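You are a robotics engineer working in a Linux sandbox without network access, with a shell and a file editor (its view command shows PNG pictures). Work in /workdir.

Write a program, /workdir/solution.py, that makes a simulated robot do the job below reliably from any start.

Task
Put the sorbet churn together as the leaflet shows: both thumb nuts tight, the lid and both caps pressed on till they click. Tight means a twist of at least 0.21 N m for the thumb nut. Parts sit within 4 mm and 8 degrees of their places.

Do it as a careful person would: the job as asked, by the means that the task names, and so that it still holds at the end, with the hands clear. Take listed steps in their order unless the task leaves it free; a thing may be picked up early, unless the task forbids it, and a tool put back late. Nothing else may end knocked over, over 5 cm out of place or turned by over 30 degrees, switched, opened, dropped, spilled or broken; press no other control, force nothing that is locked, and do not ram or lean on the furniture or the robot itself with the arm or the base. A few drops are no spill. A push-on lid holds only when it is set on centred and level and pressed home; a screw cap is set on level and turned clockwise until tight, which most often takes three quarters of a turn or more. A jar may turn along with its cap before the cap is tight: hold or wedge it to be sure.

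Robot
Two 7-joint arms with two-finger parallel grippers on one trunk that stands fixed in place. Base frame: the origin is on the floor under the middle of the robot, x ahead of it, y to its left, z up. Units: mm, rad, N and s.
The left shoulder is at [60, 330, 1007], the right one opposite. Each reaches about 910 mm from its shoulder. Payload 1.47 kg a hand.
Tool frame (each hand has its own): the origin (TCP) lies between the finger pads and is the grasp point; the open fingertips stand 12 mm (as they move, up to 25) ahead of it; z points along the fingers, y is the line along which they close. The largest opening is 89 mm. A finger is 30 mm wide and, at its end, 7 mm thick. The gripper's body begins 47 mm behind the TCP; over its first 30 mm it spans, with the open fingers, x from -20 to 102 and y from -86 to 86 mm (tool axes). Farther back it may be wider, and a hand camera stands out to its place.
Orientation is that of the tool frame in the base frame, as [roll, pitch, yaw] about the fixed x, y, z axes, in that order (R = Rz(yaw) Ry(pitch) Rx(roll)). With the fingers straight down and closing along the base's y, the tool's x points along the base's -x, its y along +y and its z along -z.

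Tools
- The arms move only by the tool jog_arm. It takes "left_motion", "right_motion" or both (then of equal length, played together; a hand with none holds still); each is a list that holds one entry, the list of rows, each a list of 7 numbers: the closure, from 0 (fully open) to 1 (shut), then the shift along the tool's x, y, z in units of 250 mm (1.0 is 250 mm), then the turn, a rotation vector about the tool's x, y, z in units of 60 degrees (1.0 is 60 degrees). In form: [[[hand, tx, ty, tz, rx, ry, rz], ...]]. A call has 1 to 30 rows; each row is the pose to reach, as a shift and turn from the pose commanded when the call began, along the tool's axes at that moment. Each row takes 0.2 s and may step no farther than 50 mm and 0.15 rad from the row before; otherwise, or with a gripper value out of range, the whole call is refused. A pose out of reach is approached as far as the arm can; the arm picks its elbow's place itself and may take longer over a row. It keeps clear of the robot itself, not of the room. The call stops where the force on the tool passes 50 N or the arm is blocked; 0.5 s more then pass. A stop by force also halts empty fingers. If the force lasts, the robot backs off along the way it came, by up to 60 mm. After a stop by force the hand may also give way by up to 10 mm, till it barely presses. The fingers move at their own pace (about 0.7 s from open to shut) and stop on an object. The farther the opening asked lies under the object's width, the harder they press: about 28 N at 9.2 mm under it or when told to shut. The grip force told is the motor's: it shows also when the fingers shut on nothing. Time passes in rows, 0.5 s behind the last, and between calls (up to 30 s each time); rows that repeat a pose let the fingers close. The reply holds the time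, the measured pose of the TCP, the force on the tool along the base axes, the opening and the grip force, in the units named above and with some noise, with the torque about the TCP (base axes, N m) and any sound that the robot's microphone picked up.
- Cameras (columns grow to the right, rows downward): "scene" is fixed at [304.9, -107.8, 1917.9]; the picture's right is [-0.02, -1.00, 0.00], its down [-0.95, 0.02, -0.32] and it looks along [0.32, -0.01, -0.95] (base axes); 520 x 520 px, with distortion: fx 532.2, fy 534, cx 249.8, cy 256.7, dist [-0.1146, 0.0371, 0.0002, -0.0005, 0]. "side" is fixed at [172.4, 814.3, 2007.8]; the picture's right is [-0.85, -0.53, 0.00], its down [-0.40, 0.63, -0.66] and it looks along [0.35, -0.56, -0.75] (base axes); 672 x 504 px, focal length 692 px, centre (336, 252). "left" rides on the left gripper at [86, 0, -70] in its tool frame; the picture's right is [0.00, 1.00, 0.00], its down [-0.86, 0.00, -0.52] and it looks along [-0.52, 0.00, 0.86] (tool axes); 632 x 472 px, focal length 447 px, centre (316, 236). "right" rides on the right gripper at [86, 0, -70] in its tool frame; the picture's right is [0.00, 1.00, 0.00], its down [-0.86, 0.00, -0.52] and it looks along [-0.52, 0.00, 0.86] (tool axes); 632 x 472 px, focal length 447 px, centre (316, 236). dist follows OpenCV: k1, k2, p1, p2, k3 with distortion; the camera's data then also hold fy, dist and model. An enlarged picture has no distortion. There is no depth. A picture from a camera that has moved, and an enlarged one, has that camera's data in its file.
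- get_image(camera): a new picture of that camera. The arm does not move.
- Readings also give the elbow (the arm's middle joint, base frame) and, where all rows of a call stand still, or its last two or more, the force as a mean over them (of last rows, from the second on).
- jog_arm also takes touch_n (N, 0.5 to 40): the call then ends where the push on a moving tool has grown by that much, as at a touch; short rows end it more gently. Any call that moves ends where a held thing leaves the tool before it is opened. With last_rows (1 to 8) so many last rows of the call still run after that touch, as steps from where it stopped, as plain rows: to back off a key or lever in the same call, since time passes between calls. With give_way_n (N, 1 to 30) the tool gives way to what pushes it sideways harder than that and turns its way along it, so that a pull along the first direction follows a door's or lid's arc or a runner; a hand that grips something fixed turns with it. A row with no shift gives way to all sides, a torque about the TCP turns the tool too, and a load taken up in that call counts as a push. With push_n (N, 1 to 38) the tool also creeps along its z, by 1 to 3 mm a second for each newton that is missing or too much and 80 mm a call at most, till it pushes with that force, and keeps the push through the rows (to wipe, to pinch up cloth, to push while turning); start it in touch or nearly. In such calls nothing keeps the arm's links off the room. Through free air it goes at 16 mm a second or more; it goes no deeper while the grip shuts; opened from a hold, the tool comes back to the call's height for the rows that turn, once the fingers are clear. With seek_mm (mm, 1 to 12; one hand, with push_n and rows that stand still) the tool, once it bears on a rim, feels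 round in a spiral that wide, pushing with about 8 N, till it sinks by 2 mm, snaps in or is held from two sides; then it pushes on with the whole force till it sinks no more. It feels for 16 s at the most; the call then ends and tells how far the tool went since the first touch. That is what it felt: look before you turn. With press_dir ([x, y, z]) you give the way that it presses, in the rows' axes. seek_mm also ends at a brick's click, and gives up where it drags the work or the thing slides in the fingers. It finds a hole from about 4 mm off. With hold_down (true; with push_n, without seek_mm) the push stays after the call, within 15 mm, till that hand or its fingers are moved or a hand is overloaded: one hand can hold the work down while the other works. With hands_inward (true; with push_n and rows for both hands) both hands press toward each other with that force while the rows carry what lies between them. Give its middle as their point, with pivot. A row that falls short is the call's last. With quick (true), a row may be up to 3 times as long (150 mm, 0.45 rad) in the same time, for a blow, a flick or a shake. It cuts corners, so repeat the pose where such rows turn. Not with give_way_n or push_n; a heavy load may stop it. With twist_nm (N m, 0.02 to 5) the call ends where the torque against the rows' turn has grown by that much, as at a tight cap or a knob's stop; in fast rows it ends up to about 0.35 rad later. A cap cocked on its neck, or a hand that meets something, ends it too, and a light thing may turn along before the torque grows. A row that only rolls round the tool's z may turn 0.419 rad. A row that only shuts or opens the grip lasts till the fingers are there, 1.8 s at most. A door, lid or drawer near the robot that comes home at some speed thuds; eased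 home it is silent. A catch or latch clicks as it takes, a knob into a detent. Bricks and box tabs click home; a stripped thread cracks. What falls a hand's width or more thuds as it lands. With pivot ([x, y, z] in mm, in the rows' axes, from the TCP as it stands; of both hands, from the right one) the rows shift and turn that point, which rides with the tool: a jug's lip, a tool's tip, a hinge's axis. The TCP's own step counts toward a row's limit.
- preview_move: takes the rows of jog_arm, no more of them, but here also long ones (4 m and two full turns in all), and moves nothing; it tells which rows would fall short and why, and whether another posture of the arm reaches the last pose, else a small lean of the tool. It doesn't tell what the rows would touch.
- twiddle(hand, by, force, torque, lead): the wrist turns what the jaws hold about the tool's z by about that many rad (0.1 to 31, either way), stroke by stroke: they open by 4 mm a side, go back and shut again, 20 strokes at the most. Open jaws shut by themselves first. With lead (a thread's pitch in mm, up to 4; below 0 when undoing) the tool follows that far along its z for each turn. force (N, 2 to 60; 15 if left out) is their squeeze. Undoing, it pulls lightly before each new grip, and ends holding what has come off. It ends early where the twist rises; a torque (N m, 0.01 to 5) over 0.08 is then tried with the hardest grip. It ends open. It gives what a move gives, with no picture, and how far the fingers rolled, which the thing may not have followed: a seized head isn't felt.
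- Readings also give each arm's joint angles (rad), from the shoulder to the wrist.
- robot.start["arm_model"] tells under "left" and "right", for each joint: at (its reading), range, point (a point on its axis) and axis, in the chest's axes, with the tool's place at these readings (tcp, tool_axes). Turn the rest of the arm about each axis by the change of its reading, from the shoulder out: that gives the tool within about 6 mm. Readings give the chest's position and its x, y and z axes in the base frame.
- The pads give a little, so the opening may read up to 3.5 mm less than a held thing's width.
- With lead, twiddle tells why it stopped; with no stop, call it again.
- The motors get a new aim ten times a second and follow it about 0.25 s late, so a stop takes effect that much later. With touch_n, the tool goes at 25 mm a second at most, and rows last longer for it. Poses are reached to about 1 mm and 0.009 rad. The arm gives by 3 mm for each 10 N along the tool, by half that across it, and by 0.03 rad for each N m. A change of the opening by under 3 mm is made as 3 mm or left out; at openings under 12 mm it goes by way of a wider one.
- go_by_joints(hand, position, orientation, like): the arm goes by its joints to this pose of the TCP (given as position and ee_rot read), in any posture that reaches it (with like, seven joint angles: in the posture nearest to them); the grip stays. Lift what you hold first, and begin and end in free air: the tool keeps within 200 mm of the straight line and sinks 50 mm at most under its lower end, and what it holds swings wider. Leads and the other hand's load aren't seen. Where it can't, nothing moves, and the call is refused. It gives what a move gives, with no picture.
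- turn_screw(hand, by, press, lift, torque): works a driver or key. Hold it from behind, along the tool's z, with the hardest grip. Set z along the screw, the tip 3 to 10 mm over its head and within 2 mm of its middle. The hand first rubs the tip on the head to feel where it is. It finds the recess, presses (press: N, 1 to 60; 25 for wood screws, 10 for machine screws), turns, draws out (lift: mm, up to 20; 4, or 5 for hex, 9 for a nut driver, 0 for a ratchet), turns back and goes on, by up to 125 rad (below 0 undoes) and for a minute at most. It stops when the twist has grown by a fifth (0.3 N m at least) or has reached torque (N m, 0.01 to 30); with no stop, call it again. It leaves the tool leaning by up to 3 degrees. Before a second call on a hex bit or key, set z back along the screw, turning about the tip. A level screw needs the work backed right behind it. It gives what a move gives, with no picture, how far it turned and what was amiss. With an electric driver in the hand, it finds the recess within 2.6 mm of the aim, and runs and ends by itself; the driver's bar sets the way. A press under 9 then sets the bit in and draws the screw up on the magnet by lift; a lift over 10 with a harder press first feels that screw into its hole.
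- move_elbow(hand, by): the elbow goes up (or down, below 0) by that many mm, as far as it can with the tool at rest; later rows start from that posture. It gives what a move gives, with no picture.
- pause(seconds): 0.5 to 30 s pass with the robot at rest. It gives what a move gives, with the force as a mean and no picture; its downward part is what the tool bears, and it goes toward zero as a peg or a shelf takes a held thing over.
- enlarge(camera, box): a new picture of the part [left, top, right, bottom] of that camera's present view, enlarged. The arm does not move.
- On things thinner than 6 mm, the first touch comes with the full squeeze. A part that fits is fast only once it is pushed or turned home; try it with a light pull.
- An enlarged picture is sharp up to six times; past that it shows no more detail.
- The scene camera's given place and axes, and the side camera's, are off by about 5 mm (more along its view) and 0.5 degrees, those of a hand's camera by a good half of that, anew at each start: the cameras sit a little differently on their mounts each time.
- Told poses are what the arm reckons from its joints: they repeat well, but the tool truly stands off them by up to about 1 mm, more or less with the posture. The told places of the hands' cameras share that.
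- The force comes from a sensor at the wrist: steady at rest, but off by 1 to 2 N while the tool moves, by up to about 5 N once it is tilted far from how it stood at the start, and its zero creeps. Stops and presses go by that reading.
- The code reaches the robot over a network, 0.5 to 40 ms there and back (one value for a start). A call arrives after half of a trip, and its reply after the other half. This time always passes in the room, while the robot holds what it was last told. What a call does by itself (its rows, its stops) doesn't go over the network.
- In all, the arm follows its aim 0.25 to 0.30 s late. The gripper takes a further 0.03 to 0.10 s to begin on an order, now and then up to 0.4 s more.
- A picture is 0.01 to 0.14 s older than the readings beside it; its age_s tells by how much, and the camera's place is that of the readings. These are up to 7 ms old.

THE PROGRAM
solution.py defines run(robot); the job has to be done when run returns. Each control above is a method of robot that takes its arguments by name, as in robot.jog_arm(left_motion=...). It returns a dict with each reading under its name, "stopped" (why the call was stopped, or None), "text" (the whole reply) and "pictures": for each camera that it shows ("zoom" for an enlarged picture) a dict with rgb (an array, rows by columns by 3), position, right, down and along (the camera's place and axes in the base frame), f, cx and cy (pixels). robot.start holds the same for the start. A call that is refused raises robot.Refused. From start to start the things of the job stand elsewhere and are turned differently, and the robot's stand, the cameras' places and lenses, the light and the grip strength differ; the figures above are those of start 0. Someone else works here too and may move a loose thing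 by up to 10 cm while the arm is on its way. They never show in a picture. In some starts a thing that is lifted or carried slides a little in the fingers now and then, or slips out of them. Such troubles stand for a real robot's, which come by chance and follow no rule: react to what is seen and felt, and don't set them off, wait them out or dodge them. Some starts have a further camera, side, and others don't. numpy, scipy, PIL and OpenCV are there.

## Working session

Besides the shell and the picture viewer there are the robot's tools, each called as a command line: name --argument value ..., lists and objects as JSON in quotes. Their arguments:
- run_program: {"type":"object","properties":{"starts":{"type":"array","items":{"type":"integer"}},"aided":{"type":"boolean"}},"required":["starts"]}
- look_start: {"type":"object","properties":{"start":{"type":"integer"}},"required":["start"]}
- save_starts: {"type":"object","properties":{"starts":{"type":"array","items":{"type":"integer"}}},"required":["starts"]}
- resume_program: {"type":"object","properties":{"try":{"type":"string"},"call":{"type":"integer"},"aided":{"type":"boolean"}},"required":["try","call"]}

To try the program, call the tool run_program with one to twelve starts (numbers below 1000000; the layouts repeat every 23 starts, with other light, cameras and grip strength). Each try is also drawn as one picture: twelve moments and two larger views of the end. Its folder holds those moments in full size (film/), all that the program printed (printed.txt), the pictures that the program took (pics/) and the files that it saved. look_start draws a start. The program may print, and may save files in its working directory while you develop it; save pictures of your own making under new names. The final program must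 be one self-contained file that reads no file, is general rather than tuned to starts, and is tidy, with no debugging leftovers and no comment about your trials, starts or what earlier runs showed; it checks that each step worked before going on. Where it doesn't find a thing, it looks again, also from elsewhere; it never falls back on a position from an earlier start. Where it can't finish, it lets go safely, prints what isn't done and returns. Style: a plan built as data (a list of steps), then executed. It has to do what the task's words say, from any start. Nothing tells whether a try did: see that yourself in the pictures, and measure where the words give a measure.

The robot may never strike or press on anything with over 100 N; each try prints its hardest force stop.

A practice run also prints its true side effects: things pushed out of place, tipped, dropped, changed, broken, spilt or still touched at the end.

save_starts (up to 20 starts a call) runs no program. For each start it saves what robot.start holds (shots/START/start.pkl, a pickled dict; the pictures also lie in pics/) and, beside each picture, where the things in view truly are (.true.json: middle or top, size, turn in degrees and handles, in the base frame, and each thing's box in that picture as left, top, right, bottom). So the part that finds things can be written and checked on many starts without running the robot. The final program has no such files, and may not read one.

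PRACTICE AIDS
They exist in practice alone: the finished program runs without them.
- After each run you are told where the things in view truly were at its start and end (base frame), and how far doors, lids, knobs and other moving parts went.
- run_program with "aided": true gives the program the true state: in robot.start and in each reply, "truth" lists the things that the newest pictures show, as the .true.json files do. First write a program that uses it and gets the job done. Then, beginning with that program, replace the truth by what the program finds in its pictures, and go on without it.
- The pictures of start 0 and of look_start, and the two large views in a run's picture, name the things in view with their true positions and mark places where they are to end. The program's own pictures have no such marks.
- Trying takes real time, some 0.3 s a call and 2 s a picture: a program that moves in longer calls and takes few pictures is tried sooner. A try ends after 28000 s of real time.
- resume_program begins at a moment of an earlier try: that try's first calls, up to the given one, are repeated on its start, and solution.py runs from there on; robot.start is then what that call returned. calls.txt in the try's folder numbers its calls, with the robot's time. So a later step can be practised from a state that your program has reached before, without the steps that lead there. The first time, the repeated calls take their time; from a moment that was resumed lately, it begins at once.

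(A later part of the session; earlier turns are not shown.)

run_program --starts '[47,52,54,56,58,59,62,63,69,71,73,78]' --aided true

```text
start 47: the program ran to its end; ended at 1629 s after 803 calls; force stops 0; side effects: none; picture: runs/024_start47/film.png
truly, at the start (base frame, mm): churn tub middle [758.0, 32.0, 818.0], turned 82.0 degrees; steel canister middle [724.0, -325.0, 794.0], turned -88.0 degrees; freezer pack middle [604.0, -169.0, 790.0], turned 2.0 degrees; freezer pack middle [606.0, -219.0, 790.0], turned 2.0 degrees; freezer pack middle [607.0, -269.0, 790.0], turned 2.0 degrees; freezer pack middle [609.0, -319.0, 790.0], turned 2.0 degrees; churn paddle middle [720.0, -200.0, 821.0], turned -88.0 degrees; cross bar middle [770.0, 310.0, 750.0], turned -90.0 degrees; crank middle [596.0, 296.0, 772.0], turned -90.0 degrees; wooden grip middle [643.0, 252.0, 762.0], turned -110.0 degrees; canister lid middle [660.0, 393.0, 755.0], turned 88.0 degrees; thumb nut middle [824.0, 253.0, 747.0], turned -38.0 degrees; thumb nut middle [699.0, 284.0, 751.0], turned -47.0 degrees; red hub cap middle [710.0, 202.0, 751.0], turned -90.0 degrees; green grip cap middle [648.0, 215.0, 751.0], turned -90.0 degrees; baking tray middle [672.0, -267.0, 753.0], turned -88.0 degrees
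truly, at the end (base frame, mm): churn tub middle [627.0, 23.0, 818.0], turned 90.0 degrees; steel canister middle [627.0, 23.0, 804.0], turned -27.0 degrees; freezer pack middle [588.0, 62.0, 800.0], turned -135.0 degrees; freezer pack middle [666.0, 62.0, 800.0], turned 135.0 degrees; freezer pack middle [588.0, -15.0, 800.0], turned -44.0 degrees; freezer pack middle [666.0, -16.0, 800.0], turned 45.0 degrees; churn paddle middle [627.0, 23.0, 835.0], turned -90.0 degrees; cross bar middle [627.0, 23.0, 878.0], turned -90.0 degrees; crank middle [627.0, -2.0, 913.0], turned -89.0 degrees; wooden grip middle [628.0, -29.0, 912.0], turned -80.0 degrees; canister lid middle [627.0, 23.0, 859.0], turned 104.0 degrees; thumb nut middle [627.0, -65.0, 891.0], turned -93.0 degrees; thumb nut middle [627.0, 111.0, 891.0], turned -81.0 degrees; red hub cap middle [627.0, 23.0, 910.0], turned 150.0 degrees; green grip cap middle [628.0, -31.0, 939.0], turned -45.0 degrees
freezer pack 1 into its slot: the freezer pack slipped out of the jaws
The churn is put together.

start 52: the program ran to its end; ended at 1550 s after 781 calls; force stops 0; side effects: none; picture: runs/024_start52/film.png
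truly, at the start (base frame, mm): churn tub middle [644.0, -13.0, 818.0], turned 27.0 degrees; steel canister middle [813.0, -380.0, 794.0], turned -65.0 degrees; freezer pack middle [641.0, -285.0, 790.0], turned 25.0 degrees; freezer pack middle [662.0, -330.0, 790.0], turned 25.0 degrees; freezer pack middle [683.0, -375.0, 790.0], turned 25.0 degrees; freezer pack middle [705.0, -420.0, 790.0], turned 25.0 degrees; churn paddle middle [760.0, -267.0, 821.0], turned -65.0 degrees; cross bar middle [770.0, 260.0, 750.0], turned -90.0 degrees; crank middle [596.0, 246.0, 772.0], turned -90.0 degrees; wooden grip middle [820.0, 297.0, 758.0], turned -80.0 degrees; canister lid middle [660.0, 362.0, 755.0], turned -94.0 degrees; thumb nut middle [770.0, 398.0, 751.0], turned -60.0 degrees; thumb nut middle [698.0, 235.0, 751.0], turned 135.0 degrees; red hub cap middle [710.0, 152.0, 751.0], turned -90.0 degrees; green grip cap middle [648.0, 165.0, 751.0], turned -90.0 degrees
truly, at the end (base frame, mm): churn tub middle [640.0, -11.0, 818.0], turned 86.0 degrees; steel canister middle [640.0, -10.0, 804.0], turned -24.0 degrees; freezer pack middle [675.0, -52.0, 800.0], turned 41.0 degrees; freezer pack middle [598.0, -47.0, 800.0], turned 131.0 degrees; freezer pack middle [682.0, 26.0, 800.0], turned 132.0 degrees; freezer pack middle [604.0, 30.0, 800.0], turned -139.0 degrees; churn paddle middle [641.0, -10.0, 835.0], turned -95.0 degrees; cross bar middle [641.0, -10.0, 878.0], turned -94.0 degrees; crank middle [638.0, -35.0, 913.0], turned -96.0 degrees; wooden grip middle [636.0, -63.0, 912.0], turned -115.0 degrees; canister lid middle [640.0, -10.0, 859.0], turned -84.0 degrees; thumb nut middle [634.0, -98.0, 891.0], turned 162.0 degrees; thumb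 nut middle [646.0, 77.0, 891.0], turned 59.0 degrees; red hub cap middle [641.0, -10.0, 910.0], turned -34.0 degrees; green grip cap middle [636.0, -63.0, 939.0], turned -66.0 degrees
The churn is put together.

start 54: the program ran to its end; ended at 1579 s after 774 calls; force stops 0; side effects: none; picture: runs/024_start54/film.png
truly, at the start (base frame, mm): churn tub middle [702.0, -26.0, 818.0], turned -171.0 degrees; steel canister middle [725.0, -400.0, 794.0], turned -100.0 degrees; freezer pack middle [638.0, -223.0, 790.0], turned -10.0 degrees; freezer pack middle [630.0, -272.0, 790.0], turned -10.0 degrees; freezer pack middle [622.0, -322.0, 790.0], turned -10.0 degrees; freezer pack middle [614.0, -371.0, 790.0], turned -10.0 degrees; churn paddle middle [746.0, -277.0, 821.0], turned -100.0 degrees; cross bar middle [770.0, 260.0, 750.0], turned -90.0 degrees; crank middle [596.0, 246.0, 772.0], turned -90.0 degrees; wooden grip middle [848.0, 211.0, 758.0], turned 104.0 degrees; canister lid middle [672.0, 298.0, 755.0], turned -177.0 degrees; thumb nut middle [842.0, 265.0, 747.0], turned -73.0 degrees; thumb nut middle [636.0, 389.0, 751.0], turned 52.0 degrees; red hub cap middle [710.0, 152.0, 751.0], turned -90.0 degrees; green grip cap middle [648.0, 165.0, 751.0], turned -90.0 degrees; baking tray middle [686.0, -332.0, 753.0], turned -100.0 degrees
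truly, at the end (base frame, mm): churn tub middle [659.0, -24.0, 818.0], turned -92.0 degrees; steel canister middle [660.0, -23.0, 804.0], turned -41.0 degrees; freezer pack middle [622.0, 16.0, 800.0], turned -137.0 degrees; freezer pack middle [700.0, 14.0, 800.0], turned -47.0 degrees; freezer pack middle [697.0, -64.0, 800.0], turned -137.0 degrees; freezer pack middle [619.0, -60.0, 800.0], turned -47.0 degrees; churn paddle middle [660.0, -23.0, 835.0], turned -93.0 degrees; cross bar middle [660.0, -23.0, 878.0], turned -92.0 degrees; crank middle [659.0, -48.0, 913.0], turned -93.0 degrees; wooden grip middle [657.0, -75.0, 912.0], turned 100.0 degrees; canister lid middle [660.0, -23.0, 859.0], turned 152.0 degrees; thumb nut middle [656.0, -112.0, 891.0], turned -124.0 degrees; thumb nut middle [663.0, 64.0, 891.0], turned 84.0 degrees; red hub cap middle [660.0, -23.0, 910.0], turned -33.0 degrees; green grip cap middle [657.0, -76.0, 939.0], turned -92.0 degrees
The churn is put together.

start 56: the program ran to its end; ended at 1577 s after 763 calls; force stops 0; side effects: none; picture: runs/024_start56/film.png
truly, at the start (base frame, mm): churn tub middle [633.0, -137.0, 818.0], turned -173.0 degrees; steel canister middle [741.0, -469.0, 794.0], turned -77.0 degrees; freezer pack middle [593.0, -339.0, 790.0], turned 13.0 degrees; freezer pack middle [604.0, -387.0, 790.0], turned 13.0 degrees; freezer pack middle [615.0, -436.0, 790.0], turned 13.0 degrees; freezer pack middle [626.0, -485.0, 790.0], turned 13.0 degrees; churn paddle middle [713.0, -347.0, 821.0], turned -77.0 degrees; cross bar middle [770.0, 160.0, 750.0], turned -90.0 degrees; crank middle [858.0, 136.0, 768.0], turned -92.0 degrees; wooden grip middle [845.0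, 206.0, 758.0], turned 128.0 degrees; canister lid middle [653.0, 268.0, 755.0], turned 178.0 degrees; thumb nut middle [617.0, 174.0, 751.0], turned -32.0 degrees; thumb nut middle [678.0, 111.0, 751.0], turned -22.0 degrees; red hub cap middle [710.0, 52.0, 751.0], turned -90.0 degrees; green grip cap middle [648.0, 65.0, 751.0], turned -90.0 degrees
truly, at the end (base frame, mm): churn tub middle [631.0, -128.0, 818.0], turned 109.0 degrees; steel canister middle [631.0, -127.0, 804.0], turned -88.0 degrees; freezer pack middle [681.0, -151.0, 800.0], turned 64.0 degrees; freezer pack middle [607.0, -177.0, 800.0], turned 154.0 degrees; freezer pack middle [655.0, -78.0, 800.0], turned 155.0 degrees; freezer pack middle [581.0, -104.0, 800.0], turned 63.0 degrees; churn paddle middle [631.0, -128.0, 835.0], turned -71.0 degrees; cross bar middle [631.0, -128.0, 878.0], turned -71.0 degrees; crank middle [639.0, -152.0, 913.0], turned -72.0 degrees; wooden grip middle [647.0, -178.0, 912.0], turned 118.0 degrees; canister lid middle [631.0, -127.0, 859.0], turned 93.0 degrees; thumb nut middle [602.0, -45.0, 891.0], turned -83.0 degrees; thumb nut middle [660.0, -211.0, 891.0], turned -81.0 degrees; red hub cap middle [631.0, -128.0, 910.0], turned -147.0 degrees; green grip cap middle [648.0, -179.0, 939.0], turned -101.0 degrees
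The churn is put together.

start 58: the program ran to its end; ended at 1619 s after 788 calls; force stops 0; side effects: none; picture: runs/024_start58/film.png
truly, at the start (base frame, mm): churn tub middle [682.0, 43.0, 818.0], turned -157.0 degrees; steel canister middle [721.0, -318.0, 794.0], turned -89.0 degrees; freezer pack middle [603.0, -160.0, 790.0], turned 1.0 degrees; freezer pack middle [604.0, -210.0, 790.0], turned 1.0 degrees; freezer pack middle [605.0, -260.0, 790.0], turned 1.0 degrees; freezer pack middle [606.0, -310.0, 790.0], turned 1.0 degrees; churn paddle middle [719.0, -193.0, 821.0], turned -89.0 degrees; cross bar middle [770.0, 310.0, 750.0], turned -90.0 degrees; crank middle [596.0, 296.0, 772.0], turned -90.0 degrees; wooden grip middle [653.0, 310.0, 762.0], turned -90.0 degrees; canister lid middle [653.0, 416.0, 755.0], turned -156.0 degrees; thumb nut middle [853.0, 337.0, 747.0], turned -88.0 degrees; thumb nut middle [710.0, 260.0, 751.0], turned -90.0 degrees; red hub cap middle [710.0, 202.0, 751.0], turned -90.0 degrees; green grip cap middle [648.0, 215.0, 751.0], turned -90.0 degrees; baking tray middle [670.0, -259.0, 753.0], turned -89.0 degrees
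truly, at the end (base frame, mm): churn tub middle [624.0, 29.0, 818.0], turned -92.0 degrees; steel canister middle [625.0, 30.0, 804.0], turned -31.0 degrees; freezer pack middle [587.0, 69.0, 800.0], turned -137.0 degrees; freezer pack middle [666.0, 67.0, 800.0], turned 133.0 degrees; freezer pack middle [583.0, -8.0, 800.0], turned -47.0 degrees; freezer pack middle [662.0, -10.0, 800.0], turned 42.0 degrees; churn paddle middle [625.0, 30.0, 835.0], turned -91.0 degrees; cross bar middle [625.0, 30.0, 878.0], turned -92.0 degrees; crank middle [624.0, 5.0, 913.0], turned -91.0 degrees; wooden grip middle [625.0, -22.0, 912.0], turned -53.0 degrees; canister lid middle [625.0, 30.0, 859.0], turned 112.0 degrees; thumb nut middle [621.0, -58.0, 891.0], turned -139.0 degrees; thumb nut middle [627.0, 117.0, 891.0], turned -159.0 degrees; red hub cap middle [625.0, 30.0, 910.0], turned 177.0 degrees; green grip cap middle [624.0, -23.0, 939.0], turned -32.0 degrees
freezer pack 2 into its slot: the freezer pack slipped out of the jaws
The churn is put together.

start 59: the program ran to its end; ended at 1580 s after 757 calls; force stops 0; side effects: none; picture: runs/024_start59/film.png
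truly, at the start (base frame, mm): churn tub middle [654.0, -131.0, 818.0], turned -171.0 degrees; steel canister middle [733.0, -469.0, 794.0], turned -93.0 degrees; freezer pack middle [627.0, -303.0, 790.0], turned -3.0 degrees; freezer pack middle [624.0, -353.0, 790.0], turned -3.0 degrees; freezer pack middle [621.0, -403.0, 790.0], turned -3.0 degrees; freezer pack middle [619.0, -453.0, 790.0], turned -3.0 degrees; churn paddle middle [740.0, -344.0, 821.0], turned -93.0 degrees; cross bar middle [770.0, 160.0, 750.0], turned -90.0 degrees; crank middle [596.0, 146.0, 772.0], turned -90.0 degrees; wooden grip middle [642.0, 120.0, 762.0], turned 163.0 degrees; canister lid middle [620.0, 266.0, 755.0], turned 91.0 degrees; thumb nut middle [682.0, 183.0, 751.0], turned 1.0 degrees; thumb nut middle [855.0, 198.0, 747.0], turned 176.0 degrees; red hub cap middle [710.0, 52.0, 751.0], turned -90.0 degrees; green grip cap middle [648.0, 65.0, 751.0], turned -90.0 degrees; baking tray middle [686.0, -407.0, 753.0], turned -93.0 degrees
truly, at the end (base frame, mm): churn tub middle [639.0, -121.0, 818.0], turned 116.0 degrees; steel canister middle [640.0, -122.0, 804.0], turned -116.0 degrees; freezer pack middle [658.0, -69.0, 800.0], turned -19.0 degrees; freezer pack middle [692.0, -138.0, 800.0], turned 71.0 degrees; freezer pack middle [621.0, -172.0, 800.0], turned 162.0 degrees; freezer pack middle [587.0, -103.0, 800.0], turned 70.0 degrees; churn paddle middle [640.0, -122.0, 835.0], turned -67.0 degrees; cross bar middle [639.0, -122.0, 878.0], turned -63.0 degrees; crank middle [649.0, -145.0, 913.0], turned -66.0 degrees; wooden grip middle [660.0, -170.0, 912.0], turned 120.0 degrees; canister lid middle [640.0, -122.0, 859.0], turned -8.0 degrees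; thumb nut middle [600.0, -43.0, 891.0], turned -38.0 degrees; thumb nut middle [678.0, -200.0, 891.0], turned 147.0 degrees; red hub cap middle [640.0, -122.0, 910.0], turned -34.0 degrees; green grip cap middle [661.0, -171.0, 939.0], turned -96.0 degrees
The churn is put together.

start 62: the program ran to its end; ended at 3222 s after 1271 calls; force stops 0; side effects: none; picture: runs/024_start62/film.png
truly, at the start (base frame, mm): churn tub middle [699.0, -80.0, 818.0], turned 89.0 degrees; steel canister middle [751.0, -423.0, 794.0], turned -80.0 degrees; freezer pack middle [611.0, -284.0, 790.0], turned 10.0 degrees; freezer pack middle [620.0, -334.0, 790.0], turned 10.0 degrees; freezer pack middle [628.0, -383.0, 790.0], turned 10.0 degrees; freezer pack middle [636.0, -432.0, 790.0], turned 10.0 degrees; churn paddle middle [730.0, -300.0, 821.0], turned -80.0 degrees; cross bar middle [773.0, 203.0, 750.0], turned -88.0 degrees; crank middle [600.0, 181.0, 772.0], turned -88.0 degrees; wooden grip middle [640.0, 221.0, 762.0], turned 129.0 degrees; canister lid middle [679.0, 299.0, 755.0], turned -88.0 degrees; thumb nut middle [690.0, 153.0, 751.0], turned 46.0 degrees; thumb nut middle [598.0, 302.0, 751.0], turned 76.0 degrees; red hub cap middle [718.0, 92.0, 751.0], turned -88.0 degrees; green grip cap middle [655.0, 103.0, 751.0], turned -88.0 degrees; baking tray middle [691.0, 209.0, 746.0], turned -88.0 degrees
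truly, at the end (base frame, mm): churn tub middle [631.0, -87.0, 818.0], turned 87.0 degrees; steel canister middle [631.0, -86.0, 804.0], turned -24.0 degrees; freezer pack middle [667.0, -129.0, 800.0], turned 42.0 degrees; freezer pack middle [590.0, -123.0, 800.0], turned 132.0 degrees; freezer pack middle [671.0, -51.0, 800.0], turned 132.0 degrees; freezer pack middle [594.0, -46.0, 800.0], turned -138.0 degrees; churn paddle middle [630.0, -86.0, 835.0], turned -92.0 degrees; cross bar middle [631.0, -87.0, 878.0], turned -92.0 degrees; crank middle [837.0, -58.0, 752.0], turned 138.0 degrees; wooden grip middle [640.0, 221.0, 762.0], turned 129.0 degrees; canister lid middle [631.0, -86.0, 859.0], turned -166.0 degrees; thumb nut middle [635.0, 1.0, 891.0], turned 11.0 degrees; thumb nut middle [627.0, -175.0, 891.0], turned 107.0 degrees; red hub cap middle [718.0, 92.0, 751.0], turned -88.0 degrees; green grip cap middle [655.0, 103.0, 751.0], turned -88.0 degrees
freezer pack 1 into its slot: the freezer pack slipped out of the jaws
crank onto the paddle: the crank slipped out of the jaws
crank onto the paddle: no crank is to be seen
crank onto the paddle: no crank is to be seen
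crank onto the paddle: no crank is to be seen
crank onto the paddle: no crank is to be seen
Not done: crank onto the paddle; red cap pressed onto the hub; wooden grip onto the pin; green cap pressed onto the pin; crank along the bar

start 63: the program ran to its end; ended at 1510 s after 778 calls; force stops 0; side effects: none; picture: runs/024_start63/film.png
truly, at the start (base frame, mm): churn tub middle [730.0, -9.0, 818.0], turned -87.0 degrees; steel canister middle [725.0, -386.0, 794.0], turned -95.0 degrees; freezer pack middle [623.0, -217.0, 790.0], turned -5.0 degrees; freezer pack middle [619.0, -266.0, 790.0], turned -5.0 degrees; freezer pack middle [615.0, -316.0, 790.0], turned -5.0 degrees; freezer pack middle [611.0, -366.0, 790.0], turned -5.0 degrees; churn paddle middle [735.0, -261.0, 821.0], turned -95.0 degrees; cross bar middle [770.0, 260.0, 750.0], turned -90.0 degrees; crank middle [642.0, 239.0, 772.0], turned 84.0 degrees; wooden grip middle [706.0, 284.0, 762.0], turned -164.0 degrees; canister lid middle [624.0, 373.0, 755.0], turned 123.0 degrees; thumb nut middle [856.0, 322.0, 747.0], turned 141.0 degrees; thumb nut middle [710.0, 210.0, 751.0], turned -90.0 degrees; red hub cap middle [710.0, 152.0, 751.0], turned -90.0 degrees; green grip cap middle [648.0, 165.0, 751.0], turned -90.0 degrees
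truly, at the end (base frame, mm): churn tub middle [659.0, -19.0, 818.0], turned -93.0 degrees; steel canister middle [659.0, -19.0, 804.0], turned -36.0 degrees; freezer pack middle [622.0, 21.0, 800.0], turned -138.0 degrees; freezer pack middle [699.0, 18.0, 800.0], turned -47.0 degrees; freezer pack middle [617.0, -56.0, 800.0], turned -49.0 degrees; freezer pack middle [696.0, -61.0, 800.0], turned 42.0 degrees; churn paddle middle [659.0, -20.0, 835.0], turned -93.0 degrees; cross bar middle [658.0, -19.0, 878.0], turned -92.0 degrees; crank middle [661.0, 5.0, 913.0], turned 86.0 degrees; wooden grip middle [662.0, 32.0, 912.0], turned 128.0 degrees; canister lid middle [659.0, -19.0, 859.0], turned 33.0 degrees; thumb nut middle [655.0, -107.0, 891.0], turned 70.0 degrees; thumb nut middle [662.0, 69.0, 891.0], turned -97.0 degrees; red hub cap middle [659.0, -20.0, 910.0], turned -54.0 degrees; green grip cap middle [663.0, 34.0, 939.0], turned -108.0 degrees
The churn is put together.

start 69: the program ran to its end; ended at 1586 s after 757 calls; force stops 0; side effects: none; picture: runs/024_start69/film.png
truly, at the start (base frame, mm): churn tub middle [627.0, -128.0, 818.0], turned -148.0 degrees; steel canister middle [749.0, -482.0, 794.0], turned -94.0 degrees; freezer pack middle [645.0, -314.0, 790.0], turned -4.0 degrees; freezer pack middle [642.0, -364.0, 790.0], turned -4.0 degrees; freezer pack middle [639.0, -414.0, 790.0], turned -4.0 degrees; freezer pack middle [635.0, -464.0, 790.0], turned -4.0 degrees; churn paddle middle [758.0, -357.0, 821.0], turned -94.0 degrees; cross bar middle [770.0, 160.0, 750.0], turned -90.0 degrees; crank middle [598.0, 121.0, 772.0], turned -115.0 degrees; wooden grip middle [678.0, 125.0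, 762.0], turned 126.0 degrees; canister lid middle [657.0, 259.0, 755.0], turned 63.0 degrees; thumb nut middle [710.0, 170.0, 751.0], turned -90.0 degrees; thumb nut middle [852.0, 209.0, 747.0], turned -135.0 degrees; red hub cap middle [710.0, 52.0, 751.0], turned -90.0 degrees; green grip cap middle [648.0, 65.0, 751.0], turned -90.0 degrees
truly, at the end (base frame, mm): churn tub middle [609.0, -116.0, 818.0], turned -91.0 degrees; steel canister middle [610.0, -116.0, 804.0], turned -20.0 degrees; freezer pack middle [570.0, -154.0, 800.0], turned -46.0 degrees; freezer pack middle [648.0, -156.0, 800.0], turned -137.0 degrees; freezer pack middle [650.0, -78.0, 800.0], turned 133.0 degrees; freezer pack middle [572.0, -76.0, 800.0], turned -136.0 degrees; churn paddle middle [610.0, -116.0, 835.0], turned -92.0 degrees; cross bar middle [610.0, -117.0, 878.0], turned -91.0 degrees; crank middle [609.0, -141.0, 913.0], turned -92.0 degrees; wooden grip middle [608.0, -168.0, 912.0], turned 139.0 degrees; canister lid middle [610.0, -116.0, 859.0], turned -24.0 degrees; thumb nut middle [611.0, -28.0, 891.0], turned -162.0 degrees; thumb nut middle [608.0, -204.0, 891.0], turned 153.0 degrees; red hub cap middle [610.0, -116.0, 910.0], turned -32.0 degrees; green grip cap middle [608.0, -170.0, 939.0], turned -78.0 degrees
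The churn is put together.

start 71: the program ran to its end; ended at 1565 s after 774 calls; force stops 0; side effects: none; picture: runs/024_start71/film.png
truly, at the start (base frame, mm): churn tub middle [648.0, -65.0, 818.0], turned -179.0 degrees; steel canister middle [730.0, -415.0, 794.0], turned -89.0 degrees; freezer pack middle [613.0, -257.0, 790.0], turned 1.0 degrees; freezer pack middle [613.0, -307.0, 790.0], turned 1.0 degrees; freezer pack middle [614.0, -357.0, 790.0], turned 1.0 degrees; freezer pack middle [615.0, -406.0, 790.0], turned 1.0 degrees; churn paddle middle [728.0, -290.0, 821.0], turned -89.0 degrees; cross bar middle [770.0, 210.0, 750.0], turned -90.0 degrees; crank middle [600.0, 250.0, 772.0], turned -94.0 degrees; wooden grip middle [671.0, 238.0, 762.0], turned 102.0 degrees; canister lid middle [680.0, 310.0, 755.0], turned -90.0 degrees; thumb nut middle [585.0, 343.0, 751.0], turned -147.0 degrees; thumb nut middle [854.0, 263.0, 747.0], turned -23.0 degrees; red hub cap middle [710.0, 102.0, 751.0], turned -90.0 degrees; green grip cap middle [648.0, 115.0, 751.0], turned -90.0 degrees; baking tray middle [679.0, -356.0, 753.0], turned -89.0 degrees
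truly, at the end (base frame, mm): churn tub middle [646.0, -71.0, 818.0], turned 113.0 degrees; steel canister middle [648.0, -71.0, 804.0], turned -23.0 degrees; freezer pack middle [668.0, -20.0, 800.0], turned -22.0 degrees; freezer pack middle [698.0, -92.0, 800.0], turned -113.0 degrees; freezer pack middle [626.0, -122.0, 800.0], turned 157.0 degrees; freezer pack middle [595.0, -50.0, 800.0], turned 68.0 degrees; churn paddle middle [647.0, -71.0, 835.0], turned -67.0 degrees; cross bar middle [646.0, -71.0, 878.0], turned -67.0 degrees; crank middle [657.0, -94.0, 913.0], turned -67.0 degrees; wooden grip middle [669.0, -120.0, 912.0], turned 140.0 degrees; canister lid middle [648.0, -71.0, 859.0], turned -83.0 degrees; thumb nut middle [680.0, -152.0, 891.0], turned 74.0 degrees; thumb nut middle [612.0, 10.0, 891.0], turned -132.0 degrees; red hub cap middle [647.0, -71.0, 910.0], turned -37.0 degrees; green grip cap middle [668.0, -120.0, 939.0], turned -112.0 degrees
The churn is put together.

start 73: the program ran to its end; ended at 1516 s after 740 calls; force stops 0; side effects: none; picture: runs/024_start73/film.png
truly, at the start (base frame, mm): churn tub middle [758.0, 13.0, 818.0], turned 177.0 degrees; steel canister middle [714.0, -353.0, 794.0], turned -97.0 degrees; freezer pack middle [620.0, -179.0, 790.0], turned -7.0 degrees; freezer pack middle [614.0, -229.0, 790.0], turned -7.0 degrees; freezer pack middle [608.0, -278.0, 790.0], turned -7.0 degrees; freezer pack middle [601.0, -328.0, 790.0], turned -7.0 degrees; churn paddle middle [730.0, -229.0, 821.0], turned -97.0 degrees; cross bar middle [770.0, 303.0, 750.0], turned -86.0 degrees; crank middle [597.0, 276.0, 772.0], turned -86.0 degrees; wooden grip middle [645.0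, 270.0, 762.0], turned -173.0 degrees; canister lid middle [641.0, 405.0, 755.0], turned 133.0 degrees; thumb nut middle [858.0, 260.0, 747.0], turned 80.0 degrees; thumb nut middle [706.0, 243.0, 751.0], turned -72.0 degrees; red hub cap middle [717.0, 191.0, 751.0], turned -86.0 degrees; green grip cap middle [654.0, 199.0, 751.0], turned -86.0 degrees; baking tray middle [687.0, 307.0, 746.0], turned -86.0 degrees
truly, at the end (base frame, mm): churn tub middle [650.0, -4.0, 818.0], turned 101.0 degrees; steel canister middle [651.0, -4.0, 804.0], turned -27.0 degrees; freezer pack middle [605.0, 26.0, 800.0], turned -124.0 degrees; freezer pack middle [682.0, 42.0, 800.0], turned -34.0 degrees; freezer pack middle [620.0, -48.0, 800.0], turned -34.0 degrees; freezer pack middle [697.0, -34.0, 800.0], turned 56.0 degrees; churn paddle middle [650.0, -3.0, 835.0], turned -80.0 degrees; cross bar middle [650.0, -4.0, 878.0], turned -79.0 degrees; crank middle [655.0, -29.0, 913.0], turned -80.0 degrees; wooden grip middle [661.0, -56.0, 912.0], turned 108.0 degrees; canister lid middle [651.0, -4.0, 859.0], turned 34.0 degrees; thumb nut middle [667.0, -90.0, 891.0], turned 6.0 degrees; thumb nut middle [634.0, 83.0, 891.0], turned -68.0 degrees; red hub cap middle [651.0, -4.0, 910.0], turned 164.0 degrees; green grip cap middle [660.0, -57.0, 939.0], turned -166.0 degrees
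The churn is put together.

start 78: the program ran to its end; ended at 1503 s after 737 calls; force stops 0; side effects: none; picture: runs/024_start78/film.png
truly, at the start (base frame, mm): churn tub middle [717.0, -195.0, 818.0], turned -176.0 degrees; steel canister middle [789.0, -516.0, 794.0], turned -71.0 degrees; freezer pack middle [627.0, -403.0, 790.0], turned 19.0 degrees; freezer pack middle [644.0, -450.0, 790.0], turned 19.0 degrees; freezer pack middle [660.0, -498.0, 790.0], turned 19.0 degrees; freezer pack middle [677.0, -545.0, 790.0], turned 19.0 degrees; churn paddle middle [747.0, -398.0, 821.0], turned -71.0 degrees; cross bar middle [792.0, 118.0, 750.0], turned -87.0 degrees; crank middle [609.0, 127.0, 772.0], turned -100.0 degrees; wooden grip middle [620.0, 237.0, 762.0], turned -115.0 degrees; canister lid middle [696.0, 213.0, 755.0], turned -87.0 degrees; thumb nut middle [733.0, 75.0, 751.0], turned -66.0 degrees; thumb nut middle [777.0, 254.0, 751.0], turned -42.0 degrees; red hub cap middle [738.0, 7.0, 751.0], turned -87.0 degrees; green grip cap middle [676.0, 16.0, 751.0], turned -87.0 degrees
truly, at the end (base frame, mm): churn tub middle [624.0, -148.0, 818.0], turned 130.0 degrees; steel canister middle [625.0, -150.0, 804.0], turned -76.0 degrees; freezer pack middle [679.0, -154.0, 800.0], turned 84.0 degrees; freezer pack middle [619.0, -204.0, 800.0], turned -5.0 degrees; freezer pack middle [630.0, -94.0, 800.0], turned 175.0 degrees; freezer pack middle [570.0, -144.0, 800.0], turned 85.0 degrees; churn paddle middle [625.0, -150.0, 835.0], turned -49.0 degrees; cross bar middle [624.0, -149.0, 878.0], turned -50.0 degrees; crank middle [608.0, -131.0, 913.0], turned 131.0 degrees; wooden grip middle [590.0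, -111.0, 912.0], turned 168.0 degrees; canister lid middle [625.0, -150.0, 859.0], turned -59.0 degrees; thumb nut middle [568.0, -81.0, 891.0], turned -113.0 degrees; thumb nut middle [680.0, -216.0, 891.0], turned -173.0 degrees; red hub cap middle [625.0, -150.0, 910.0], turned -77.0 degrees; green grip cap middle [589.0, -110.0, 939.0], turned -104.0 degrees
The churn is put together.
```

```bash
cd /workdir; ls; ls dev; wc -l dev/p*.py; cat dev/build.sh
```

```text
__pycache__
dev
dev_bak4
dev_bak5
mont.py
pics
runs
shots
solution.py
start0
tab.py
M.pkl
base0.py
base1.py
build.sh
d1.py
d2.py
d3.py
d4.py
d5.py
dims.py
e1.py
e10.py
e11.py
e2.py
e3.py
e4.py
e5.py
e6.py
e7.py
e8.py
e9.py
ed.py
g1.py
g2.py
hooks.py
hooks_t.py
load.py
mon.txt
o1.py
o2.py
o3.py
o4.py
o5.py
o7.py
p1_geometry.py
p2_parts.py
p3_view.py
p4_hand.py
p5_bench.py
p6_plan.py
p7_job.py
rp.py
t.png
t.py
t2.py
x1.py
  263 dev/p1_geometry.py
  228 dev/p2_parts.py
  269 dev/p3_view.py
  240 dev/p4_hand.py
  209 dev/p5_bench.py
  183 dev/p6_plan.py
  644 dev/p7_job.py
 2036 total
#!/bin/bash
# build.sh [hook files...]: the source parts, then any dev files
cd /workdir/dev; cat p[0-9]_*.py "$@" > ../solution.py; python3 -m py_compile ../solution.py && wc -l ../solution.py
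```

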